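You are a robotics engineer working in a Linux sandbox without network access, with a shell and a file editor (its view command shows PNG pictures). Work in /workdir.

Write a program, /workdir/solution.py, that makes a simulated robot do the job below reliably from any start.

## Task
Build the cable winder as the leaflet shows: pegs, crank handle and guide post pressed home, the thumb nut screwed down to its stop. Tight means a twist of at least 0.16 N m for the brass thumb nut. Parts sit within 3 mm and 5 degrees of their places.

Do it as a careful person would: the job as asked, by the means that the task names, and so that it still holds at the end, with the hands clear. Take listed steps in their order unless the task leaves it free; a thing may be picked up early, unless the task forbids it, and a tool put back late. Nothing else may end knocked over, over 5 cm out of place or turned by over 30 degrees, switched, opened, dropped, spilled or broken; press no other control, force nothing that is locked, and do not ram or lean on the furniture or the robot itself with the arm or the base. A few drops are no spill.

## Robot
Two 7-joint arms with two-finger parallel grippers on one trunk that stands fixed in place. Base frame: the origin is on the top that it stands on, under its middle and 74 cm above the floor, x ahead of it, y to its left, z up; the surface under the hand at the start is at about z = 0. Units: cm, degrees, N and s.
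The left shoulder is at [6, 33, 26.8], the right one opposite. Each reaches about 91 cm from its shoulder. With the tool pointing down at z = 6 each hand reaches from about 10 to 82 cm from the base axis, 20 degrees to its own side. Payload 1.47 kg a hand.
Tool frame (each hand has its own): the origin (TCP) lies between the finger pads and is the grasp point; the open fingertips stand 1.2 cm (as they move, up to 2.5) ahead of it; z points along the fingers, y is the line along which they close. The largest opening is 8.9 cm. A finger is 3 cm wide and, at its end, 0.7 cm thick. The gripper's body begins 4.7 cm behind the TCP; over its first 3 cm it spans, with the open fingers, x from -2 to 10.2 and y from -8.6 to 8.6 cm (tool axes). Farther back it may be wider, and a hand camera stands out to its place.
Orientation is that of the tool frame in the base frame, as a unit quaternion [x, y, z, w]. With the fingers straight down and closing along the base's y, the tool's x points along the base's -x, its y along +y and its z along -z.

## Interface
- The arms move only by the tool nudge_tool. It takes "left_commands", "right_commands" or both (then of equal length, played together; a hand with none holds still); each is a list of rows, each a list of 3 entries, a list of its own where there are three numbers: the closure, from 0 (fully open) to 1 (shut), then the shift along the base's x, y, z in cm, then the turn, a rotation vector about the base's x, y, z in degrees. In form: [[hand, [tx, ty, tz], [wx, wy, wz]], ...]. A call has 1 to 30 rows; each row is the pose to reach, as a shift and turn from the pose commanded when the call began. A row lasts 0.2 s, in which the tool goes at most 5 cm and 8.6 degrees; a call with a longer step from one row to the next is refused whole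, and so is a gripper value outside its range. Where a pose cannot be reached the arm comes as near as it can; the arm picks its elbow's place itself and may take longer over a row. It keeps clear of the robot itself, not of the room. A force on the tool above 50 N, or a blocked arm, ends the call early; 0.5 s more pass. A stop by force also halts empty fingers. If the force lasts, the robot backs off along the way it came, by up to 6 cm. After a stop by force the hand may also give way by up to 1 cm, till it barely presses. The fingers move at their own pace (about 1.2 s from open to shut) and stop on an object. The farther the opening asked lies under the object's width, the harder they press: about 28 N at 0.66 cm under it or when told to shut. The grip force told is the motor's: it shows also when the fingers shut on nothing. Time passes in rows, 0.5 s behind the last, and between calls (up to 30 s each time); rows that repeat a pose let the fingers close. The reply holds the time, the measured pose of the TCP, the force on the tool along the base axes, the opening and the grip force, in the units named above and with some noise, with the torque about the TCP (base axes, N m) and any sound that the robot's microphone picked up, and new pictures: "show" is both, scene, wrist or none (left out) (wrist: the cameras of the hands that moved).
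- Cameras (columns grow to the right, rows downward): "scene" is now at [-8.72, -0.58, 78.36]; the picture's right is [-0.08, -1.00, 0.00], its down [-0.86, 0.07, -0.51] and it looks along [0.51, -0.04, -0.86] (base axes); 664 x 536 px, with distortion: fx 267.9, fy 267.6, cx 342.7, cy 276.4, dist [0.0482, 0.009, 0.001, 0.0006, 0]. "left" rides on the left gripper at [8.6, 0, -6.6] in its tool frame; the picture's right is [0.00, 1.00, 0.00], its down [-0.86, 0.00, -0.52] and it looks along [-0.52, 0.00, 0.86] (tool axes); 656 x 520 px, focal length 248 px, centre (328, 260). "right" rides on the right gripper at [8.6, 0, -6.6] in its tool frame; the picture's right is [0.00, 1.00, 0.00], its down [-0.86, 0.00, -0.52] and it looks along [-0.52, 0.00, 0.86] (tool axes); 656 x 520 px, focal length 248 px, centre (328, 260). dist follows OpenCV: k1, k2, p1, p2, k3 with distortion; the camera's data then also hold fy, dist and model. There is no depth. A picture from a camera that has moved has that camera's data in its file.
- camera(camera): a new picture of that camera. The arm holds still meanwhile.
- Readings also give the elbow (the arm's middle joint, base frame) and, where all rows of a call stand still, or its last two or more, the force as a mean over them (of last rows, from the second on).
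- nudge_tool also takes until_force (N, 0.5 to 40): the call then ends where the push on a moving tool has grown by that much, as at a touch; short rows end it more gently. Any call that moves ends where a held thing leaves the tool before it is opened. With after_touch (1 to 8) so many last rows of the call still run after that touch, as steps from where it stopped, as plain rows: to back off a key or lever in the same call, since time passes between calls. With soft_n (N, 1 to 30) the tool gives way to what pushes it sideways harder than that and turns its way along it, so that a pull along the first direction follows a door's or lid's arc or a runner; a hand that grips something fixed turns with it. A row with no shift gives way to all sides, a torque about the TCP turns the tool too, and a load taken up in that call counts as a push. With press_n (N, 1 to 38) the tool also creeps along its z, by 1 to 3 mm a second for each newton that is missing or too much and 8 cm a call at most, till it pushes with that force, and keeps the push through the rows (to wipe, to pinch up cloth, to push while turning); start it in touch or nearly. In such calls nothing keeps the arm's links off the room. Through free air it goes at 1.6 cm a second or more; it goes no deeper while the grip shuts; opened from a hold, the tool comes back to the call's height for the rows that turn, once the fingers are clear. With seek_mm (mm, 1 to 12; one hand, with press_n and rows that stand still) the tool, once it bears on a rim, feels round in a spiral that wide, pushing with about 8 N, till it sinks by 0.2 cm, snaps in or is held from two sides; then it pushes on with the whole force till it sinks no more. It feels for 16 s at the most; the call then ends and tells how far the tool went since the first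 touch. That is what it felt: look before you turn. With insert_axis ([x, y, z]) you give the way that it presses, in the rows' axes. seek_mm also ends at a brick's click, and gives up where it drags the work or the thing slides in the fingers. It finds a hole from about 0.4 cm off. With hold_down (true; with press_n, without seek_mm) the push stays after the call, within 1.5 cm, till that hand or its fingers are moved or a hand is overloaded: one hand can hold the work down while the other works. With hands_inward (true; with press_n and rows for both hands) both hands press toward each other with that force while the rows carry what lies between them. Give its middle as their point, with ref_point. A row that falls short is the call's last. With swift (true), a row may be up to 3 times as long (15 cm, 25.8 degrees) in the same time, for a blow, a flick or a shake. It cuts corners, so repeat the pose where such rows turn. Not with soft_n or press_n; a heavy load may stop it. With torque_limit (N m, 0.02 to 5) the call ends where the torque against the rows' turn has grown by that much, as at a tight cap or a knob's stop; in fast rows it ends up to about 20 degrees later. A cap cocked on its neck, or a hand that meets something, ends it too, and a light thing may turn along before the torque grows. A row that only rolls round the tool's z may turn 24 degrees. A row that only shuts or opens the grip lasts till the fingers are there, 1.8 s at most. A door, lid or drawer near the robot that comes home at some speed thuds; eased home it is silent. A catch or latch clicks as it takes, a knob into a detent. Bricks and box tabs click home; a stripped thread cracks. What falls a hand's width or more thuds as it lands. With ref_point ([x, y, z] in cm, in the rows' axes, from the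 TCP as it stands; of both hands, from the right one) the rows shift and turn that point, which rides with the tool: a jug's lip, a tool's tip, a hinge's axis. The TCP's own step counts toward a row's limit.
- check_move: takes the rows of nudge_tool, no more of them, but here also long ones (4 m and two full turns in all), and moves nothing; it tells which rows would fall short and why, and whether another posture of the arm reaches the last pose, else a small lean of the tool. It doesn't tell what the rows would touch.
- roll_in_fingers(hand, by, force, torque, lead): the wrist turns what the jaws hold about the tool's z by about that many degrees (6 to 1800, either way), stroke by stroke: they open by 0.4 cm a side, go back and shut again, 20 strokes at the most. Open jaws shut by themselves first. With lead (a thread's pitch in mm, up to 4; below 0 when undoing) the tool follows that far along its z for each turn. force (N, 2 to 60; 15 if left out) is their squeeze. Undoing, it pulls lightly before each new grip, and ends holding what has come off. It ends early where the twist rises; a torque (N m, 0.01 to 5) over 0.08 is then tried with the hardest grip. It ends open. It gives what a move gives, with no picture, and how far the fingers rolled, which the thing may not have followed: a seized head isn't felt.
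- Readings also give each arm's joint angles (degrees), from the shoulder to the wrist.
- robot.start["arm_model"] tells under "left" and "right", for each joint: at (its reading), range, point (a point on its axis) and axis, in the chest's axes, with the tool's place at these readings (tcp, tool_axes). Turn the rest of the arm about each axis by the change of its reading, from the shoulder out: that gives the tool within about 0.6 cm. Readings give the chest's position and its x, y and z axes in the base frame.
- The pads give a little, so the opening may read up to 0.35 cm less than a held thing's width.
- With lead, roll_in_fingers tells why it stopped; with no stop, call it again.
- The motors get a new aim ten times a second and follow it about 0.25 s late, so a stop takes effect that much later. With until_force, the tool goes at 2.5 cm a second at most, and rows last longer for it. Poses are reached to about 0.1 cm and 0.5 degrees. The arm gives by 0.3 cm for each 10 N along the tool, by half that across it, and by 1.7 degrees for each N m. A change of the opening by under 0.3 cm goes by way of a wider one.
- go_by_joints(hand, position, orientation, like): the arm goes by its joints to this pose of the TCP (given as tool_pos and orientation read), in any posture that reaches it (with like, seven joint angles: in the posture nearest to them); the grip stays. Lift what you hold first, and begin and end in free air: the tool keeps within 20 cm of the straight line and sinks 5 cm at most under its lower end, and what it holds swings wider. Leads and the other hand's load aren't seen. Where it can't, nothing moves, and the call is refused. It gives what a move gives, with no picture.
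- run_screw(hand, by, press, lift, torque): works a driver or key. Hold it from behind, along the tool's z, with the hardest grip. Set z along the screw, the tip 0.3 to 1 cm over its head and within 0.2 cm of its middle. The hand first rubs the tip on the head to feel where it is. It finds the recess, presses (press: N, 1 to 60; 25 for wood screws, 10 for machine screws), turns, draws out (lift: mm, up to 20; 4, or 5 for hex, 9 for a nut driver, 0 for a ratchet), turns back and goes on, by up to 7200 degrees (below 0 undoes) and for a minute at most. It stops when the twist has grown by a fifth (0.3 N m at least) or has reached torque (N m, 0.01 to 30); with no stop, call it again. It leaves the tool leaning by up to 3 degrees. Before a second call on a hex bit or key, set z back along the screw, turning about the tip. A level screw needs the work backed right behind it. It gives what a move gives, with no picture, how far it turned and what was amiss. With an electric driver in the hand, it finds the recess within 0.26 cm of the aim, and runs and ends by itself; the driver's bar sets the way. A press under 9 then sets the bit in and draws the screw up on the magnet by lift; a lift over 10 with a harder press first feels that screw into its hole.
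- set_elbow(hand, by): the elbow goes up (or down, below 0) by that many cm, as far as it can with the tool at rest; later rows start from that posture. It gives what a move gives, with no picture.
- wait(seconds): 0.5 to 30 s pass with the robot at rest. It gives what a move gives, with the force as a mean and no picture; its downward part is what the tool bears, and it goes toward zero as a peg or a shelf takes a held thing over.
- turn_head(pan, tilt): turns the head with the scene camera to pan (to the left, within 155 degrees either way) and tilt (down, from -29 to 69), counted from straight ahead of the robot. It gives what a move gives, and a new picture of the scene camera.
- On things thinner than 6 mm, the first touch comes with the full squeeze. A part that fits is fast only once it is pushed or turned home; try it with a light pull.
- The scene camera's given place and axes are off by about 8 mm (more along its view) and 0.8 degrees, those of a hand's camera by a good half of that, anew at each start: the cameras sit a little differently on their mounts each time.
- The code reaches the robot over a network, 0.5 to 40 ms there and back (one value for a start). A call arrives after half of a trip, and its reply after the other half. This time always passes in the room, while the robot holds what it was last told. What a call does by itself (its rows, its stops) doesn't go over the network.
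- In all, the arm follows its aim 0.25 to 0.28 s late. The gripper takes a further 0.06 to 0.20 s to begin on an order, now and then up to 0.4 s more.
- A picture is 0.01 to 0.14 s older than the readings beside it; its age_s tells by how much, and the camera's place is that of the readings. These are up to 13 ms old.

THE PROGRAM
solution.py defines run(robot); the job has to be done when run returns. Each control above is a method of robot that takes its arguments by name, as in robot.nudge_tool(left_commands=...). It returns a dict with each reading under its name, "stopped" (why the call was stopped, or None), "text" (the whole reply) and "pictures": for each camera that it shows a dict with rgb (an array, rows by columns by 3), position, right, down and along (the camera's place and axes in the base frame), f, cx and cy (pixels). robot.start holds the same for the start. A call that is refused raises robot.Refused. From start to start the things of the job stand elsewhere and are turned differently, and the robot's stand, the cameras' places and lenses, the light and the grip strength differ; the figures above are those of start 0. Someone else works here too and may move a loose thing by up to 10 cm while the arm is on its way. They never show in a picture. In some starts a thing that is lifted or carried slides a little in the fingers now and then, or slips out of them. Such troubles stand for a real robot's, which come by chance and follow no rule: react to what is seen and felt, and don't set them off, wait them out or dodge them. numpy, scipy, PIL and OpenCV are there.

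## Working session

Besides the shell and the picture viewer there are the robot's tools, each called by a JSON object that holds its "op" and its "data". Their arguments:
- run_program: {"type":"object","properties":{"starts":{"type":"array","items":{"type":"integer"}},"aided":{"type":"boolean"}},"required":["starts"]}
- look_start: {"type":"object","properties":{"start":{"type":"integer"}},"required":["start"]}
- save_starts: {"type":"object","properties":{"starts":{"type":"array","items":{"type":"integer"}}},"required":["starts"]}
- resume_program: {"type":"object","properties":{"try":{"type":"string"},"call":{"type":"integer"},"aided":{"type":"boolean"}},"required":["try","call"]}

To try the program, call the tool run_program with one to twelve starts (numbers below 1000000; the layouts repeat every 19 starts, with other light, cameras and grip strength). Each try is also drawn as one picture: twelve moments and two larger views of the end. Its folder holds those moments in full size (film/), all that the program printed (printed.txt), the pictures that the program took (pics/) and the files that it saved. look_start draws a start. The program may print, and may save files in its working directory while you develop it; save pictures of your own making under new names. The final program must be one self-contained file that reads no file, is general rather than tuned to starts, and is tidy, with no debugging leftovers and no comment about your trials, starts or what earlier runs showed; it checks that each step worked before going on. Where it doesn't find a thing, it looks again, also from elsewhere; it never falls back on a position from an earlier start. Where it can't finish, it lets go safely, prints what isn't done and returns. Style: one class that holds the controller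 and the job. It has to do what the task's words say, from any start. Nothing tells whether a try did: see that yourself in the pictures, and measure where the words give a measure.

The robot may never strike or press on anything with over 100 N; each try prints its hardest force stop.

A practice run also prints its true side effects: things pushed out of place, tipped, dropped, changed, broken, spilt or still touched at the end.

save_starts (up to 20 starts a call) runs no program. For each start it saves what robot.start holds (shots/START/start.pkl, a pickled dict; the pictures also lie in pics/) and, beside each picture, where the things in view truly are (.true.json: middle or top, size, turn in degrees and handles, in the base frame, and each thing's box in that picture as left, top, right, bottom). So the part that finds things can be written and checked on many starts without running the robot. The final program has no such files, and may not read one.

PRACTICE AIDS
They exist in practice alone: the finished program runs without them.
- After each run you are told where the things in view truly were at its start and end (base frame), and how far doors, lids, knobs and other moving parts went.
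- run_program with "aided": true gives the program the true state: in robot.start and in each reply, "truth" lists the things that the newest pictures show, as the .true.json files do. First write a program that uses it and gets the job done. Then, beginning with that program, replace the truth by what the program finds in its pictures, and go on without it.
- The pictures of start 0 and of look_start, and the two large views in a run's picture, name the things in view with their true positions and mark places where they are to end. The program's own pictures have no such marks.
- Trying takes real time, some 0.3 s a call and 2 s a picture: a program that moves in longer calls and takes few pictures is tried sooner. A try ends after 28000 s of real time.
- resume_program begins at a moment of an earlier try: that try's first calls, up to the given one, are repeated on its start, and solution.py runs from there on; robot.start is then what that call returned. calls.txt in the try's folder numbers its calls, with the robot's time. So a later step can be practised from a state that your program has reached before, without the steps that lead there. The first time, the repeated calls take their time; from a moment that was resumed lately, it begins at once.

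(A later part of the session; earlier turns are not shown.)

```bash
cd /workdir; grep -v "nudge\|set_e" runs/019_start17/printed.txt | awk '/^The nut is mounted/{f=1} f' | grep -v "track_part\|track_winder" | cut -c1-170 | awk '/check/{c++; if(c>4) next} {print}' | head -24; grep -A12 "^The handle is mounted" runs/019_start17/printed.txt | cut -c1-150; echo; echo ==== 5; grep -v "nudge\|set_e" runs/019_start5/printed.txt | awk '/^The handle is mounted/{f=1} f' | grep -v "track_\|RECOVER" | cut -c1-230 | head -40
```

```text
The nut is mounted.
  * complete [32.51  0.04] -162.2 spool -152.0 ['0.87/86']
PICK left handle at [ 16.42 -18.13   0.  ] tilt 0 swing -12 cost 0.0
  * track_hold handle [0.04 0.02 5.2 ] [ 0. -0. -1.] first 0.72 best 0.72 TRUE [0.12 0.   2.5 ] tilt 0/0 err [-0.06  0.02  0.05] ['0.72/83']
MOUNT left handle at [29.19  1.    7.65] tilt 0 swing 37 cost 0.7
  * track_hold handle [ 0.03 -0.01  5.19] [ 0.01 -0.   -1.  ] first 0.87 best 0.87 TRUE [ 0.03 -0.05  2.55] tilt 0/0 err [ 0.02  0.04 -0.01] ['0.87/82']
  * track_hold handle [ 0.05 -0.03  5.18] [ 0. -0. -1.] first 0.83 best 0.83 TRUE [0.08 0.02 2.56] tilt 0/0 err [-0.03 -0.05 -0.03] ['0.83/84']
  * is_seated ('handle', True, array([-0.  ,  0.  , -0.02,  0.  ])) ['0.97/60']
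The handle is mounted.
  * complete [32.49  0.02] -161.9 spool -157.4 ['0.97/60']
   456 check left_ left hand would fall short: row 6, 7 (row 6: the arm would meet the other arm; short by 6.7 cm and 0.0 degrees
   457 check left_ left hand would fall short: row 6, 7 (row 6: the arm would meet the other arm; short by 6.7 cm and 0.0 degrees
   458 check left_ left hand would fall short: row 4, 5 (row 4: the arm would meet the other arm; short by 1.1 cm and 0.0 degrees
   459 check left_ left hand would fall short: row 4, 5 (row 4: the arm would meet the other arm; short by 1.5 cm and 0.0 degrees
PICK left post at [ 15.36 -21.82   0.  ] tilt 0 swing 50 cost 0.0
  * track_hold post [ 0.09 -0.05  6.85] [-0.01  0.01 -1.  ] first 0.89 best 0.89 TRUE [0.11 0.01 3.25] tilt 0/0 err [-0.06 -0.04  0.05] ['0.89/123']
SET_DOWN 
Trouble: there is no free spot for the post.
RECOVER 
SURVEY 
Trouble: the left hand fell short.
RECOVER 
SURVEY 
Trouble: the left hand fell short.
The handle is mounted.
  * complete [32.49  0.02] -161.9 spool -157.4 ['0.97/60']
   456 check left_ left hand would fall short: row 6, 7 (row 6: the arm would meet the other arm; short by 6.7 cm and 0.0 degrees
   457 check left_ left hand would fall short: row 6, 7 (row 6: the arm would meet the other arm; short by 6.7 cm and 0.0 degrees
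   458 check left_ left hand would fall short: row 4, 5 (row 4: the arm would meet the other arm; short by 1.1 cm and 0.0 degrees
   459 check left_ left hand would fall short: row 4, 5 (row 4: the arm would meet the other arm; short by 1.5 cm and 0.0 degrees
PICK left post at [ 15.36 -21.82   0.  ] tilt 0 swing 50 cost 0.0
   462 t934 nudge l 11 [15.46, -21.86, 17.46] F [0.5, -1.1, 0.2] w 3.56 0.3 e52  
   463 t935 nudge l 1 [15.5, -21.86, 17.44] F [0.0, 0.0, 0.5] w 3.56 0.0 e52 show=wrist  
  * track_part [ 15.39 -21.76   0.  ] ['0.97/100']
   464 t938 nudge l 5 [15.36, -21.76, 10.86] F [-0.6, 0.4, -0.3] w 3.56 0.1 e51 until_force=6  
   465 t939 nudge l 1 [15.38, -21.8, 10.93] F [0.0, 0.0, 0.3] w 3.56 0.0 e51 show=wrist  
  * track_part [ 15.36 -21.75   0.  ] ['0.98/107']

==== 5
The handle is mounted.
  * complete [ 23.49 -36.12] 179.6 spool -179.5 ['0.72/64']
   326 check right right hand would fall short: row 7, 8 (row 7: the arm would meet the robot's body; short by 0.5 cm and 0.0 deg
   328 check right right hand would fall short: row 4, 5 (row 4: the arm would meet the robot's body; short by 0.7 cm and 0.0 deg
PICK right post at [ 18.38 -44.84   0.  ] tilt -18 swing -45 cost 0.0
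SET_DOWN 
   350 check right right hand would fall short: row 5, 6 (row 5: the arm would meet the robot's body; short by 1.0 cm and 0.0 deg
   352 check right right hand would fall short: row 7, 8 (row 7: the arm would meet the robot's body; short by 1.1 cm and 0.0 deg
   355 check left_ left hand would fall short: row 7, 8 (row 7: the arm would meet the other arm; short by 3.0 cm and 0.0 degrees
PICK right post at [ 32. -12.   0.] tilt 0 swing -24 cost 0.0
SET_DOWN 
   376 check right right hand would fall short: row 5, 6 (row 5: the arm would meet the robot's body; short by 0.8 cm and 0.0 deg
   378 check right right hand would fall short: row 6, 7 (row 6: the arm would meet the robot's body; short by 1.1 cm and 0.0 deg
   381 check left_ left hand would fall short: row 7, 8 (row 7: the arm would meet the other arm; short by 3.1 cm and 0.0 degrees
PICK right post at [ 32. -12.   0.] tilt 0 swing -39 cost 0.0
SET_DOWN 
   402 check right right hand would fall short: row 5, 6 (row 5: the arm would meet the robot's body; short by 0.9 cm and 0.0 deg
   404 check right right hand would fall short: row 6, 7 (row 6: the arm would meet the robot's body; short by 1.1 cm and 0.0 deg
   407 check left_ left hand would fall short: row 7, 8 (row 7: the arm would meet the other arm; short by 3.0 cm and 0.0 degrees
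PICK right post at [ 32. -12.   0.] tilt 0 swing -39 cost 0.0
Trouble: the right hand was stopped in row 9 (right hand): the held thing left the tool; the commanded pose is now the measured one.
Trouble: the post isn't in the fingers.
SURVEY 
  * is_seated ('post', False, array([-0.  , -0.01,  0.42, -0.  ])) ['0.15/412']
  * take_stock missing []; block[ 31.51 -54.42  -0.  ] post[ 33.54 -11.88   0.89] ['0.33/397']
   454 check right right hand would fall short: row 6 (row 6: the arm would meet the robot's body; short by 2.0 cm and 0.0 degree
PICK left post at [ 33.54 -11.88   0.89] tilt 55 swing 65 cost 0.0
Trouble: the left hand was stopped in row 10 (left hand): the held thing left the tool; the commanded pose is now the measured one.
Trouble: the post isn't in the fingers.
SURVEY 
  * is_seated ('post', False, array([-0.01,  0.01,  0.39, -0.  ])) ['0.14/411']
  * take_stock missing []; block[ 31.5  -54.42  -0.  ] post[ 35.26 -11.62   0.89] ['0.30/302']
   500 check right right hand would fall short: row 6 (row 6: the arm would meet the robot's body; short by 2.2 cm and 0.0 degree
PICK right post at [ 35.26 -11.62   0.89] tilt 55 swing -46 cost 0.0
   512 check right right hand would fall short: row 7 (row 7: the arm would meet the robot's body; short by 1.8 cm and 0.0 degree
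SET_DOWN 
FINISH 
Not done: post
cpu 87
                                                                                                                                                                                                                                      
```

```bash
cd /workdir && ls && wc -l src/p*.py && cat src/p3_plan.py
```

```text
build.py
cams.py
ed.py
lst.py
pics
runs
shots
solution.py
src
start0
sumr.sh
t1.py
t10.py
t11.py
t12.py
t13.py
t14.py
t15.py
t16.py
t17.py
t18.py
t19.py
t2.py
t3.py
t4.py
t5.py
t6.py
t7.py
t8.py
t9.py
v
  350 src/p1_vision.py
  253 src/p2_find.py
  138 src/p3_plan.py
  636 src/p4_job.py
   48 src/probe.py
 1425 total
from p2_find import *


# ---------------------------------------------------------------------------- holding things

# How far above a standing part's underside the fingertips go; the first is preferred.
GRIP_HEIGHTS = {"ring": [.2], "nut": [.25], "blue": [1.8], "yellow": [1.3], "peg": [2.3], "handle": [2.65], "post": [4.3, 5.6]}
TILTS = (0, -18, 18, -35, 35)
# How far from a lying pin's lower end it is gripped, and the tilt of the grip from which it can be stood up.
LYING_GRIP = {"peg": 3.4, "handle": 3.8, "post": 6.1}
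SLANT = 55
PAD = np.array([0, 0, 1.5])  # the middle of the finger pads' contact, in the tool frame
CLEAR = 14.3                 # all that is carried stays above this height
OPEN_X = 24                  # from this x on the gripper can turn without meeting the mast or an arm's base
RELEASE = {"ring": 4.9, "nut": 11.0}  # where these are let go: the palm meets the axle, and the thread begins


def width_between(kind, low, high):
    radii, heights = np.array(PROFILE[kind]).T
    return 2 * radii[(heights >= low - .01) & (heights <= high + .01)].max()


def standing_hold(kind, height, tilt, cost=0):
    """A standing part's pose in the tool frame, with the fingertips' lowest corner at a height on it."""
    width, rot, sine = width_between(kind, height, 99), attitude(0, tilt).T, np.sin(np.radians(tilt))
    crossing = np.array([-1.55 * sine, 0, fingertip(width)])
    pos = crossing - rot[:, 2] * (height + (1.5 - abs(crossing[0])) * abs(sine))
    return Record(**vars(body(kind, pos, rot)), width=width, cost=cost + abs(tilt) / 15 + (tilt > 0))


def lying_hold(kind, heading, tilt):
    """A lying pin's pose in the tool frame, with the fingertips' lowest corner just over the table."""
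    width, tool = 2 * RADIUS[kind], attitude(heading, tilt)
    corner = np.array([-1.5 * np.sign(tilt), 0, fingertip(width)])
    pos = corner + np.array([-LYING_GRIP[kind], 0, RADIUS[kind] - .15]) @ tool
    return Record(**vars(body(kind, pos, tool.T @ LYING)), width=width, cost=abs(tilt) / 30)


def holds_for(part):
    if part.rot[2, 2] < .5:
        return [lying_hold(part.kind, *way) for way in [(180, SLANT), *product((0, 180), TILTS)]]
    return [standing_hold(part.kind, height, tilt, 2 * rank)
            for rank, height in enumerate(GRIP_HEIGHTS[part.kind]) for tilt in TILTS]


def can_stand(hold):
    """Whether a hold lets the part be brought upright without tilting the tool too far."""
    return hold.rot[2, 2] < -.68


def tool_pose(hold, place, spin=0):
    """The tool's pose that puts a held part at a place, spun about the vertical."""
    rot = turn(spin * UP) @ place.rot @ hold.rot.T
    return place.pos - rot @ hold.pos, rot


def carried(hold, pose):
    """A held part where a pose of the tool puts it."""
    return body(hold.kind, pose[0] + pose[1] @ hold.pos, pose[1] @ hold.rot)


def slid(hold, down, change):
    """A hold in which the part has moved (across, between the pads, down) and turned; down is in the tool frame."""
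    down, rot = unit(down * [1, 0, 1]), turn(change[3:])
    shift = change[:3] @ [np.cross([0, 1, 0], down), [0, 1, 0], down]
    return Record(**{**vars(hold), "pos": PAD + shift + rot @ (hold.pos - PAD), "rot": rot @ hold.rot})


def raised(pose, height):
    return pose[0] + height * UP, pose[1]


def staged(pose):
    """A pose moved out from between the mast and the arms' bases."""
    return np.maximum(pose[0], [OPEN_X, -np.inf, -np.inf]), pose[1]


def box_points(boxes, step=.6):
    return np.concatenate([list(product(*[np.linspace(a, b, int(2 + (b - a) / step)) for a, b in zip(low, high)]))
                           for low, high in boxes])


def robot_points(pan):
    """Points on the mast, its bracket and the arms' bases, and in the space behind them."""
    columns = [(0, 0, 4.7, 0, 7), (-.5, 0, 1.8, 7, 40), (-4, 0, 1.8, 0, 40), (-7.5, 0, 1.8, 0, 40)]
    columns += [(x, y, radius, 0, top) for x, y, _ in SHOULDER.values() for radius, top in ((6.4, 2), (5.3, 36))]
    rings = [circle(x, y, z, radius, int(8 * radius))[0] for x, y, radius, low, high in columns for z in np.arange(low, high + .1)]
    return np.concatenate(rings + [box_points([((-10, -2.5, 8.9), (6.3, 2.5, 10.3))], .8) @ turn(pan * UP).T])


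def gap(points, pose, opening):
    """The least distance between some points and the gripper; below 0 if one is inside it."""
    local = ((points - pose[0]) @ pose[1]).astype(np.float32)
    boxes = gripper_boxes(opening).astype(np.float32)[:, :, None]
    gaps = np.maximum(boxes[:, 0] - local, local - boxes[:, 1])
    return np.min(np.linalg.norm(np.maximum(gaps, 0), axis=-1) + np.minimum(gaps.max(-1), 0), initial=9)


def strain(hand, pose):
    """A cost for how near an arm is to its limits at a pose."""
    wrist = pose[0] - 24.7 * pose[1][:, 2] - SHOULDER[hand]
    along = wrist @ pose[1][:, 2]
    distance = np.hypot(along, np.linalg.norm(wrist - along * pose[1][:, 2]) - 7.6)
    swing = max(abs(polar(hand, end)[3]) for end in (pose, staged(pose)))
    if not 12.7 < distance < 64 or swing > 155:
        return np.inf
    return max(0, 17 - distance) ** 2 / 2 + max(0, distance - 48) ** 2 / 30 + max(0, swing - 115) ** 2 / 500


def postures(hold, place, spins, margin, solid, guessed):
    """The ways for either hand to have a held part at a place, with what they cost.

    solid are points of known things and guessed are points on top of unknown ones.
    """
    solid, guessed = (points[np.linalg.norm((points - place.pos)[:, :2], axis=1) < 30] for points in (solid, guessed))
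    ways = []
    for spin in spins:
        pose = tool_pose(hold, place, spin)
        strains = {hand: strain(hand, pose) for hand in SIDE}
        room = gap(solid, pose, hold.width + margin) if min(strains.values()) < np.inf else 0
        if room > .1:
            cost = 6 * max(0, 1.2 - room) ** 2 + 6 * max(0, 1 - gap(guessed, pose, hold.width + margin)) ** 2
            ways += [Record(hand=hand, hold=hold, place=place, spin=spin, pose=pose, cost=cost + extra, reachable=None)
                     for hand, extra in strains.items() if extra < np.inf]
    return ways


def other_hand(hand):
    return "left" if hand == "right" else "right"


def turning_cost(pick, put):
    """A cost for the turn between two ways; a disc's holes have to come out along the foot, as in the leaflet."""
    spin = put.spin - pick.spin
    if pick.hold.kind in DISCS and spin % 90:
        return np.inf
    swings = [polar(way.hand, way.pose)[3] for way in (pick, put)]
    return abs(swings[1] - swings[0]) / 200 + 2 * (pick.hold.kind == "yellow" and spin != 0)
```

```bash
cd /workdir && sed -n 1,420p src/p4_job.py
```

```text
from p3_plan import *


# ---------------------------------------------------------------------------- the controller and the job

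# Two rounds of looks for each hand: x, distance from the foot toward its own side, the camera's swing and its tilt.
STATIONS = [[(24, 10, -130, 25), (38, 0, -50, 15), (40, 18, 20, 20), (28, 26, 110, 10)],
            [(30, 3, 130, 20), (44, 14, -110, 15), (32, 30, -60, 28), (24, 14, 30, 25)]]
SPINS = range(0, 360, 15)
# Offsets (x, y, turn) from the measured place, for one try after another at an insertion.
SEARCH = [(0, 0, 0), (0, 0, 0), (.12, 0, 2), (-.12, 0, -2), (0, .12, 4), (0, -.12, -4)]
NUT_TORQUE = .22


class CableWinder:
    """Drives the robot and builds the winder.  Any trouble raises RuntimeError, and leads to a fresh survey."""

    def __init__(self, robot):
        self.robot, self.reply = robot, dict(robot.start)
        self.closure = {hand: 0. for hand in SIDE}
        self.parked = set()
        self.correction = {hand: np.zeros(6) for hand in SIDE}
        self.calibrated = False
        self.lost = True               # whether the winder has to be sought with the head's camera
        self.started = False           # whether any part has been gripped yet
        self.foot = self.spool = None  # the foot, and the pose of what turns on its axle
        self.done = []                 # the seats that are filled
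        self.loose = []                # the block and the parts on the table
        self.clutter = np.zeros(AREA.shape[:2])
        self.hand = self.hold = None   # the hand that holds a part, and that part's pose in its tool frame
        self.grasp = None              # that pose when the part was gripped, or when it last slid
        self.doubted = set()           # the kinds of things whose places were doubted in this step

    # ------------------------------------------------------------------------ moving

    def pose(self, hand):
        return np.array(self.reply[hand + "_tool_pos"]), Rotation.from_quat(self.reply[hand + "_orientation"]).as_matrix()

    def rows(self, hand, poses):
        start, start_rot = self.pose(hand)
        rows, twist = [], np.zeros(3)
        for pos, rot in poses:
            short = turn_between(start_rot, rot)
            twist = short + 360 * unit(short) * round((twist - short) @ unit(short) / 360)
            rows.append([self.closure[hand], (pos - start).tolist(), twist.tolist()])
        return {hand + "_commands": rows}

    def nudge(self, hand, poses, **options):
        """One call of rows.  Returns False if it ended at the touch that was asked for."""
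        self.reply = self.robot.nudge_tool(**self.rows(hand, poses), **options)
        stopped = self.reply["stopped"]
        if stopped and "as much as was asked" not in stopped:
            raise RuntimeError(f"the {hand} hand was {stopped}")
        return not stopped

    def move(self, hand, poses, pace=4., **options):
        """Go through some poses, at a pace in cm for each row.  Returns False if a touch ended the move."""
        steps = subdivide([self.pose(hand), *poses], pace, 6.5)
        for first in range(0, len(steps), 20):
            part = steps[first:first + 20]
            if not self.nudge(hand, part, **options):
                return False
            if np.linalg.norm(self.pose(hand)[0] - part[-1][0]) > 1:
                raise RuntimeError(f"the {hand} hand fell short")
        return True

    def lower(self, hand, pose, heights):
        """Come down toward a pose in stages, taking out part of the sideways error at each.  Returns False at a touch."""
        for height in heights:
            pos, rot = self.pose(hand)
            aim = pose[0] + height * UP
            aim[:2] -= .45 * (aim - pos)[:2] * (np.linalg.norm((aim - pos)[:2]) < .25)
            if not self.move(hand, [(aim, pose[1] if height > .6 else rot)], 1.5, until_force=6):
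                return False
        return True

    def lift(self, hand):
        self.move(hand, [self.aloft(hand, self.pose(hand))], 1.5)

    def aloft(self, hand, pose):
        """A pose, raised till the fingers and what they hold clear all that stands on the table."""
        lowest = pose[0][2] - 3.2
        if self.hand == hand:
            lowest = min(lowest, surface(carried(self.hold, pose))[:, 2].min())
        return raised(pose, max(0, CLEAR - lowest))

    def way(self, hand, pose):
        """The poses that lead up, round and to the place above a pose."""
        start, end = self.aloft(hand, self.pose(hand)), self.aloft(hand, pose)
        return [start, staged(start), *arc(hand, staged(start), staged(end)), end]

    def can_reach(self, hand, pose):
        self.make_room(hand)
        return "every row is in reach" in self.robot.check_move(**self.rows(hand, self.way(hand, pose) + [pose]))["text"]

    def travel(self, hand, pose):
        self.make_room(hand)
        self.parked.discard(hand)
        self.move(hand, self.way(hand, pose), 3. if self.hand == hand else 4.)
        if self.reply[hand + "_elbow"][2] < 35:
            self.reply = self.robot.set_elbow(hand=hand, by=30)

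    def park(self, hand):
        if hand not in self.parked:
            self.move(hand, self.way(hand, (np.array([30, 56 * SIDE[hand], 30]), attitude(44 * SIDE[hand]))))
            self.parked.add(hand)

    def make_room(self, hand):
        self.park(other_hand(hand))

    def set_opening(self, hand, opening, wait=True):
        """Ask for an opening: at once, or along with the next move."""
        self.closure[hand] = float(np.clip(1 - opening / 8.9, 0, 1))
        if wait:
            self.nudge(hand, [self.pose(hand)] * 3)

    # ------------------------------------------------------------------------ looking

    def look(self, hand):
        self.nudge(hand, [self.pose(hand)], show="wrist")
        return mounted(make_view(self.reply, hand), self.correction[hand])

    def past_held(self, view):
        """A view in which nothing is sought behind the part that its own hand holds."""
        if view.hand != self.hand:
            return view
        points = surface(self.hold)
        return Record(**{**vars(view), "boxes": np.concatenate([view.boxes, [[points.min(0), points.max(0)]]])})

    def seated(self, seat, frames=None):
        """A part at its seat; the post's is on the foot and all others are on the spool."""
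        frame = (frames or (self.foot, self.spool))[seat.kind != "post"]
        return body(seat.kind, frame.pos + frame.rot @ [seat.x, seat.y, seat.z], frame.rot)

    def winder(self, frames=None):
        return [frames[0] if frames else self.foot] + [self.seated(seat, frames) for seat in self.done]

    def in_hand(self):
        return [carried(self.hold, self.pose(self.hand))] if self.hand else []

    def fit_winder(self, views, frames, play=.3, reaches=(5, 3, 2, 1.5)):
        """The foot's and the spool's poses that suit the pictures best near given ones, and the share of edges found."""
        def moved(x):
            foot = shifted(frames[0], np.insert(x[:3], 2, 0))
            return foot, body("spool", foot.pos + [x[3], x[4], 0], turn(x[5] * UP) @ frames[1].rot)

        result = fit(lambda x: list(product(views, self.winder(moved(x)))), [play, play, 2, .05, .05, 4], reaches,
                     lambda x: self.winder(moved(x)) + self.in_hand())
        shares, counts = (values[::len(self.done) + 1] for values in (result.shares, result.counts))
        return Record(frames=moved(result.x), share=result.share, foot_share=shares @ counts / max(counts.sum(), 1))

    def track_winder(self, view):
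        result = self.fit_winder([view], (self.foot, self.spool), reaches=(8, 5, 3, 2, 1.5))
        if result.share < .5:
            raise RuntimeError("the winder isn't where it was")
        self.foot, self.spool = result.frames

    def find_winder(self, views):
        """Find the winder where it was, or else anywhere on the table.  Returns whether it is found."""
        def best(guesses):
            return max((self.fit_winder(views, frames, .5, (6, 4, 2, 1.5)) for frames in guesses), key=lambda result: result.share)

        result = best([(self.foot, self.spool)])
        discs = [seat for seat in self.done if seat.kind in DISCS]
        rough = rough_flat(views, "foot", discs[-1:]) if result.share < .65 else None
        if rough:
            foot = best([(foot, foot) for foot in (rough, spun(rough, 180))]).frames[0]
            angles = range(0, [1, 90, 360][len(discs)], 15)
            result = max(result, best([(foot, shifted(foot, [0, 0, 0, angle])) for angle in angles]), key=lambda result: result.share)
        self.foot, self.spool = result.frames
        return max(result.share, result.foot_share) > .55

    def over_seat(self, views, seat, height):
        """The part that the pictures show at a seat, near some height, with the share of its edges found."""
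        part = shifted(self.seated(seat), [0, 0, height - seat.z, 0])
        others = [self.seated(other) for other in self.done if other != seat] + [self.foot] + self.in_hand()
        result = fit(lambda x: list(product(views, [shifted(part, x)])), [.04, .04, .3, 1], (4, 3, 2, 1.5), lambda x: others)
        return Record(**vars(shifted(part, result.x)), share=result.share)

    def is_seated(self, views, seat):
        part = self.over_seat(views, seat, seat.z)
        return part.share > .55 and abs(part.pos[2] - seat.z) < .2

    def track_hold(self, view, spread=(.02, .1, .3, .5, 1.5, 3)):
        """Measure how the held part sits between the fingers; it may have slid down or turned."""
        def attempt(start, spread):
            result = fit(lambda x: [(view, carried(slid(start, down, x), pose))], spread, (6, 4, 2, 1.5), lambda x: self.winder())
            return np.average([result.share, .6], weights=[result.counts[0], 15]), slid(start, down, result.x)

        self.check_grip()
        pose = self.pose(self.hand)
        down = -pose[1][2]
        share, self.hold = attempt(self.grasp, spread)
        if share < .7:
            starts = [slid(self.grasp, down, np.array([0, 0, depth, 0, tip, 0]))
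                      for depth, tip in product((-.5, 0, .5, 1, 1.5), (0, -10, 10))]
            better, hold = max((attempt(start, (.03, .1, .4, .5, 5, 3)) for start in starts), key=lambda result: result[0])
            if better > max(share + .1, .45):
                share, self.hold, self.grasp = better, hold, hold
        if share < .35:
            raise RuntimeError(f"the {self.hold.kind} isn't seen between the fingers")

    def check_grip(self):
        """Raise, and forget the held part, if the fingers have closed past it."""
        if self.reply[self.hand + "_grip_width"] < self.hold.width - .55 or self.reply[self.hand + "_grip_force"] < 5:
            kind, self.hand, self.hold = self.hold.kind, None, None
            raise RuntimeError(f"the {kind} isn't in the fingers")

    # ------------------------------------------------------------------------ surveying

    def spot_foot(self):
        """Find the foot roughly with the head's camera, moving the arms and the head if need be."""
        foot = None if self.foot else rough_flat([prepared(make_view(self.robot.start, "scene"))], "foot")
        for pan in (0, -40, 40):
            if foot is None:
                for hand in SIDE:
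                    self.park(hand)
                self.reply = self.robot.turn_head(pan=pan, tilt=60)
                foot = rough_flat([prepared(make_view(self.reply, "scene"))], "foot")
        if foot is None:
            raise RuntimeError("the winder's foot isn't seen")
        self.foot = self.spool = foot

    def look_round(self, stations):
        """Pictures of the table from both hands."""
        views = []
        for hand in sorted(SIDE, key=lambda hand: hand in self.parked):
            if hand != self.hand:
                self.set_opening(hand, .6, wait=False)
            for x, away, swing, tilt in stations:
                pos = np.array([x, SIDE[hand] * max(SIDE[hand] * self.foot.pos[1] + away, -10), 23])
                pose = pos, attitude(bearing(pos - SHOULDER[hand]) + SIDE[hand] * swing, tilt)
                if self.can_reach(hand, pose):
                    self.travel(hand, pose)
                    views.append(self.past_held(self.look(hand)))
        return [prepared(view) for view in views]

    def calibrate(self, views):
        """Learn how the hand cameras sit on their mounts, from the foot, the block and the discs."""
        flats = [flat for flat in (rough_flat(views, kind) for kind in FACE) if flat]
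        if len(flats) < 2:
            raise RuntimeError("too little of the kit is seen")
        for _ in range(2):
            self.correction, flats = fit_mounts(views, flats)
            views = [mounted(view, self.correction[view.hand]) for view in views]
            flats = [turned_to_holes(views, flat) for flat in flats]
        self.calibrated = True
        return views

    def next_seats(self):
        """The empty seats of the leaflet's next step."""
        empty = [seat for seat in SEATS if seat not in self.done]
        return [seat for seat in empty if seat.kind == empty[0].kind]

    def missing(self):
        """The kinds of the parts that are neither mounted, held nor known to be on the table."""
        kinds = [seat.kind for seat in SEATS if seat not in self.done]
        for thing in self.loose + self.in_hand():
            if thing.kind in kinds:
                kinds.remove(thing.kind)
        return kinds

    def take_stock(self, views):
        """Bring the winder, the loose parts and the clutter up to date with some pictures."""
        self.done += [seat for seat in self.next_seats() if not self.hand and self.is_seated(views, seat)]
        before, self.loose = [thing for thing in self.loose if thing.kind in SMALL], []
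        for kind in ["block"] + [kind for kind in DISCS if kind in self.missing()]:
            self.loose += find_flat(views, kind, self.winder())
        for part in before:
            part = refined(views, part, self.winder() + self.loose)
            if part.kind in self.missing() and is_there(views, part, self.winder() + self.loose):
                self.loose.append(part)
        for seat in self.next_seats():
            if seat.kind in self.missing() and self.started:
                heights = np.arange(seat.z + .4, seat.entry + .4, .4)
                part = max((self.over_seat(views, seat, height) for height in heights), key=lambda part: part.share)
                self.loose += [part] * bool(part.share > .65)
        self.loose += find_small(views, self.missing(), self.winder() + self.loose)
        self.clutter = clutter_heights(views, self.winder() + self.loose)

    def survey(self):
        """Find the winder and all parts; what the first round of looks misses is sought from other places."""
        if self.lost:
            self.spot_foot()
        views = []
        for stations in STATIONS:
            views += self.look_round(stations)
            if not self.calibrated:
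                views = self.calibrate(views)
            self.lost = not self.find_winder(views)
            if not self.lost:
                self.take_stock(views)
                if not self.missing():
                    return
        if self.lost:
            raise RuntimeError("the winder isn't seen")

    # ------------------------------------------------------------------------ planning

    def obstacles(self, but=None):
        """Points of the known things, and points on top of the unknown ones."""
        solid = [surface(thing) for thing in self.winder() + self.loose if thing is not but]
        guessed = (AREA + self.clutter[..., None] * UP)[::2, ::2][self.clutter[::2, ::2] > 0]
        return np.concatenate(solid + [robot_points(self.reply["head pan, tilt"][0])]), guessed

    def goal(self, seat, height=None):
        """A part over its seat, by default at the height where the hand is done with it."""
        goal = self.seated(seat)
        if seat.kind not in PINS:
            goal.pos[:2] = self.foot.pos[:2]
        goal.pos[2] = RELEASE.get(seat.kind, seat.z) if height is None else height
        return goal

    def mountings(self, hold, seats, spins=SPINS):
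        """The ways to bring a held part to one of some seats."""
        if not can_stand(hold) or (hold.kind == "nut" and hold.rot[2, 2] > -.99):
            return []
        ways, obstacles = [], self.obstacles()
        for seat in seats:
            for way in postures(hold, self.goal(seat), spins, 1, *obstacles):
                entering = self.goal(seat, seat.entry + 1)
                pos, rot = tool_pose(hold, entering, way.spin)
                way.seat = seat
                way.cost += 3 * hidden(entering.pos + np.outer([0, .5, 1, 2], UP), pos + rot @ CAMERA, self.winder()).sum()
                ways.append(way)
        return ways

    def is_reachable(self, way):
        if way.reachable is None:
            way.reachable = self.can_reach(way.hand, way.pose)
        return way.reachable

    def cheapest(self, ways, hand):
        """The cheapest of some ways that a hand can reach, or None."""
        ways = sorted((way for way in ways if way.hand == hand), key=lambda way: way.cost)
        return next(filter(self.is_reachable, ways[:12]), None)

    def choose_pick(self, seats):
        """The best way to take up a part for some seats; best of all one that needs no second grip."""
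        picks, mountings = [], {}
        for part in self.loose:
            if part.kind == seats[0].kind:
                standing, obstacles = part.rot[2, 2] > .5, self.obstacles(but=part)
                for number, hold in enumerate(holds_for(part)):
                    if (standing, number) not in mountings:
                        mountings[standing, number] = self.mountings(hold, seats)
                    picks += [(pick.cost + hold.cost + .5 * (pick.hand in self.parked), pick, mountings[standing, number])
                              for pick in postures(hold, part, SPINS if standing else [0], 1.8, *obstacles)]
        regrip = 10 + min((put.cost for puts in mountings.values() for put in puts), default=0)
        plans = [(cost + regrip + 8 * (not can_stand(pick.hold)), pick, pick) for cost, pick, _ in picks]
        plans += [(cost + put.cost + turning_cost(pick, put), pick, put)
                  for cost, pick, puts in picks for put in puts if put.hand == pick.hand]
        for cost, pick, put in sorted(plans, key=lambda plan: plan[0]):
            if cost < np.inf and False not in (pick.reachable, put.reachable) and self.is_reachable(pick) and self.is_reachable(put):
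                return pick
        raise RuntimeError(f"no {seats[0].kind} is found within reach")

    def choose_mounting(self, seats):
        """The best way to bring the held part to one of some seats, or None."""
        kind, swing = self.hold.kind, polar(self.hand, self.pose(self.hand))[3]
        ways = self.mountings(self.hold, seats, SPINS[::6] if kind in DISCS else SPINS)
        for way in ways:
            way.cost += 2 * (kind == "yellow" and way.spin != 0) + abs(polar(way.hand, way.pose)[3] - swing) / 200
        return self.cheapest(ways, self.hand)

    def choose_rest(self):
        """A way to put the held part on a free spot: upright, or else lying ready for the slanting grip."""
        kind, hand, obstacles = self.hold.kind, self.hand, self.obstacles()
        room = CELL * distance_transform_edt(~(around(self.winder() + self.loose, 0) | (self.clutter > 0)))
        merit = np.minimum(room - RADIUS[kind], 5) - .12 * np.linalg.norm(AREA - [32, self.foot.pos[1] / 3, 0], axis=-1)
        while merit.max() > -3:
            spot = AREA[np.unravel_index(merit.argmax(), merit.shape)]
            merit[np.linalg.norm(AREA - spot, axis=-1) < 6] = -9
            if can_stand(self.hold):
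                plans = [[way] for way in postures(self.hold, body(kind, spot), SPINS, 1.8, *obstacles)]
            else:
                plans = []
                for rot in (turn(yaw * UP) @ LYING for yaw in SPINS):
                    place = body(kind, spot + RADIUS[kind] * UP - LYING_GRIP[kind] * rot[:, 2], rot)
                    plans += product(*[postures(hold, place, [0], 1.8, *obstacles) for hold in (self.hold, holds_for(place)[0])])
            for plan in sorted(plans, key=lambda plan: sum(way.cost for way in plan)):
                if all(way.hand == hand and way.cost < 3 for way in plan) and all(map(self.is_reachable, plan)):
                    return plan[0]
        raise RuntimeError(f"there is no free spot for the {kind}")

    # ------------------------------------------------------------------------ taking up and setting down

    def track_part(self, view, part):
        """A loose part as a close picture shows it; a lying pin may turn out to lie the other way round."""
        others = [thing for thing in self.winder() + self.loose if thing is not part]
        found = refined([view], part, others, reaches=(7, 4, 2, 1.5))
        if part.rot[2, 2] < .5:
            ends = body(part.kind, found.pos + found.rot[:, 2] * LENGTH[part.kind], turn(180 * UP) @ found.rot)
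            turned = refined([view], ends, others)
            found = turned if turned.share > found.share + .02 else found
        if found.share < .45:
            raise RuntimeError(f"the {part.kind} isn't where it was")
        part.pos, part.rot = found.pos, found.rot

    def check_neighbours(self, view, part):
        """Raise if something that could have come near a part has left its place."""
        known = self.winder() + self.loose
        for thing in [self.foot] + self.loose:
            if thing is not part and np.linalg.norm(thing.pos - part.pos) < 22 and thing.kind not in self.doubted:
                found = refined([self.past_held(view)], thing, [other for other in known if other is not thing])
                if found.count > 40 and found.share < .35:
                    self.doubted.add(thing.kind)
                    raise RuntimeError(f"the {thing.kind} isn't where it was")

    def grip(self, hand, hold, part):
        """Close the fingers on a part that rests between them, and measure how it sits."""
        self.set_opening(hand, hold.width - .85)
        pos, rot = self.pose(hand)
        self.hand, self.started = hand, True
        self.hold = Record(**vars(body(part.kind, (part.pos - pos) @ rot * [1, 0, 1], rot.T @ part.rot)), width=hold.width)
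        self.check_grip()
        self.loose = [thing for thing in self.loose if thing is not part]
        self.hold.width, self.grasp = self.reply[hand + "_grip_width"], self.hold
        self.track_hold(self.look(hand), (.1, .15, .015, .5, 1, 2))
        self.grasp = self.hold
```

```bash
cd /workdir && sed -n 420,640p src/p4_job.py
```

```text
        self.grasp = self.hold

    def let_go(self, margin):
        hand, width = self.hand, self.hold.width
        self.hand = self.hold = None
        self.set_opening(hand, width + margin)

    def pick(self, way):
        """Grip a part where it is, unless the close look shows that it lies the other way round."""
        hand, hold, part = way.hand, way.hold, way.place
        direction = part.rot[:, 2].copy()
        self.set_opening(hand, hold.width + 1.8, wait=False)
        self.travel(hand, way.pose)
        view = self.look(hand)
        self.track_part(view, part)
        self.check_neighbours(view, part)
        above = surface(part)[:, 2].max() + 1.3 + fingertip(hold.width) - way.pose[0][2]
        for heights in ([above], [above - .5, .7, 0]):
            if part.rot[:, 2] @ direction < 0:
                return
            if not self.lower(hand, tool_pose(hold, part, way.spin), heights):
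                raise RuntimeError(f"the {hand} hand touched something on its way to the {part.kind}")
            if heights[-1]:
                self.track_part(self.look(hand), part)
        self.grip(hand, hold, part)

    def set_down(self):
        """Put the held part on the table, to be gripped anew."""
        hand, way = self.hand, self.choose_rest()
        self.travel(hand, way.pose)
        view = self.look(hand)
        self.track_hold(view)
        self.check_neighbours(view, way.place)
        pose = tool_pose(self.hold, way.place, way.spin)
        if not self.lower(hand, pose, [2, .7]):
            raise RuntimeError(f"the {way.place.kind} touched something on its way down")
        self.move(hand, [raised(pose, -.5)], .1, until_force=2)
        part = body(way.place.kind, way.place.pos, turn(way.spin * UP) @ way.place.rot)
        self.let_go(1.8)
        self.loose.append(part)
        self.lift(hand)

    # ------------------------------------------------------------------------ mounting

    def depth(self, seat):
        """How far the held part has gone onto the axle or into its hole."""
        return seat.entry - self.in_hand()[0].pos[2]

    def has_entered(self, seat):
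        part = self.in_hand()[0]
        return np.linalg.norm((part.pos - self.goal(seat).pos)[:2]) < .3 and .3 < self.depth(seat) < seat.entry - seat.z + .3

    def sink(self, seat, depth, pace, force):
        """Lower the held part to a depth.  Returns False if it met a force on the way."""
        return depth <= self.depth(seat) or self.move(
            self.hand, [raised(self.pose(self.hand), self.depth(seat) - depth)], pace, until_force=force)

    def press(self, rows, **options):
        self.reply = self.robot.nudge_tool(**self.rows(self.hand, [self.pose(self.hand)] * rows), insert_axis=[0, 0, -1], **options)
        self.check_grip()

    def press_home(self, seat):
        """Press a pin into its hole.  Returns whether it snapped in."""
        self.sink(seat, 1.4, .12, 5)
        for force in (13, 20):
            snapped = "snap" in str(self.reply.get("heard"))
            self.press(8, press_n=force)
            if snapped or "snap" in str(self.reply.get("heard")):
                return True
            if self.depth(seat) < .3:
                return False
        return self.depth(seat) > seat.entry - seat.z - .15

    def slide_on(self, seat):
        """Let a part down the axle, feeling round where it catches.  Returns whether it came far enough."""
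        full = seat.entry - self.goal(seat).pos[2]
        stages = [(min(full, 1.7), .15), (full - 1.3, .5), (full + .3 * (seat.kind != "ring"), .15)]
        for tries_left in (2, 1, 0):
            all(self.sink(seat, depth, pace, 4) for depth, pace in stages)
            if self.depth(seat) > full - (.8 if seat.kind == "ring" else .25):
                return True
            if tries_left:
                self.press(2, press_n=4, seek_mm=3)
        return False

    def tighten(self):
        """Screw the nut down until the twist shows that it has met its stop."""
        hand, width = self.hand, self.hold.width
        pos, rot = self.pose(hand)
        centred = np.append(self.foot.pos[:2], RELEASE["nut"] + GRIP_HEIGHTS["nut"][0] + fingertip(width)), attitude(heading_of(rot))
        self.hand = self.hold = None
        if np.linalg.norm(centred[0] - pos) > .25 or rot[2, 2] > -.999:
            self.set_opening(hand, width + 1)
            self.move(hand, [centred])
        for _ in range(4):
            self.reply = self.robot.roll_in_fingers(hand=hand, by=1080, force=15, torque=NUT_TORQUE, lead=1.25)
            self.closure[hand] = 1 - self.reply[hand + "_grip_width"] / 8.9
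            if self.reply["stopped"]:
                break
        if "rose to the torque" not in str(self.reply["stopped"]):
            raise RuntimeError("the nut didn't come tight")

    def insert(self, seat):
        return self.press_home(seat) if seat.kind in PINS else self.slide_on(seat)

    def turn_crank(self):
        """With the handle still in the fingers, set the discs square to the foot as the leaflet shows them."""
        pos, rot = self.pose(self.hand)
        angle = bearing((self.foot.rot.T @ (self.in_hand()[0].pos - self.foot.pos))) + 45
        back = turn(-np.clip(wrap(angle, 90), -10, 10) * UP)
        self.move(self.hand, [(self.foot.pos + back @ (pos - self.foot.pos), back @ rot)], .2, until_force=5)
        self.spool.rot = back @ self.spool.rot

    def complete(self, seat):
        """Leave an inserted part as it has to be, and look whether it sits there."""
        hand = self.hand
        if seat.kind in DISCS:
            yaw, home = bearing(self.in_hand()[0].rot[:, 0]), bearing(self.foot.rot[:, 0])
            self.spool = body("spool", self.foot.pos, turn((home + wrap(yaw - home, 90) if seat.kind == "blue" else yaw) * UP))
        if seat.kind == "handle":
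            self.turn_crank()
        if seat.kind == "nut":
            self.tighten()
        else:
            self.let_go(1)
        self.lift(hand)
        view = self.look(hand)
        self.done.append(seat)
        result = self.fit_winder([view], (self.foot, self.spool), reaches=(8, 5, 3, 2, 1.5))
        self.foot, self.spool = result.frames
        if result.share < .5 or not self.is_seated([view], seat):
            raise RuntimeError(f"the {self.done.pop().kind} isn't seen at its seat")
        print(f"The {seat.kind} is mounted.")

    def mount(self, way):
        hand, seat = self.hand, way.seat

        def aim(offset=(0, 0, 0)):
            goal = shifted(self.goal(seat, seat.entry), np.insert(offset, 2, 0))
            return tool_pose(self.hold, goal, way.spin)

        def align():
            view = self.look(hand)
            self.track_hold(view)
            self.track_winder(view)

        self.travel(hand, way.pose)
        align()
        for offset in SEARCH:
            self.lower(hand, aim(), [1.6, 1])
            align()
            if self.lower(hand, aim(offset), [.7, .45, .3, .18]) and self.insert(seat):
                return self.complete(seat)
            self.move(hand, [raised(self.pose(hand), max(self.depth(seat), -.5) + 1.6)], .5)
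        raise RuntimeError(f"the {seat.kind} doesn't go in")

    # ------------------------------------------------------------------------ the job

    def step(self):
        """Bring the next part to its seat, or at least nearer to it."""
        seats = self.next_seats()
        if not self.hand:
            self.pick(self.choose_pick(seats))
        if self.hand:
            for seat in filter(self.has_entered, seats):
                if self.insert(seat):
                    return self.complete(seat)
            self.lift(self.hand)
            way = self.choose_mounting(seats)
            if way:
                self.mount(way)
            else:
                self.set_down()

    def recover(self):
        """Lift the hands clear after a trouble, and notice if the held part is gone."""
        for hand in SIDE:
            if hand not in self.parked:
                if hand != self.hand:
                    self.set_opening(hand, max(self.reply[hand + "_grip_width"], 8.9 * (1 - self.closure[hand])))
                self.lift(hand)
        if self.hand:
            self.check_grip()

    def build(self):
        surveyed, tries = False, 0
        while len(self.done) < len(SEATS) and tries < 8:
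            count = len(self.done)
            try:
                if not surveyed:
                    self.recover()
                    self.survey()
                    surveyed = True
                if len(self.done) < len(SEATS):
                    self.step()
            except (RuntimeError, self.robot.Refused) as trouble:
                print(f"Trouble: {trouble}.")
                surveyed = False
            tries += 1
            if len(self.done) > count:
                tries, self.doubted = 0, set()

    def finish(self):
        """Put down what is still held, take the hands away, and tell what is left undone."""
        for action in (self.recover, lambda: self.hand and self.set_down(), lambda: self.park("left"), lambda: self.park("right")):
            try:
                action()
            except (RuntimeError, self.robot.Refused) as trouble:
                print(f"Trouble: {trouble}.")
        undone = [seat.kind for seat in SEATS if seat not in self.done]
        print("Not done: " + ", ".join(undone) if undone else "The cable winder is built.")


def run(robot):
    job = CableWinder(robot)
    job.build()
    job.finish()
```

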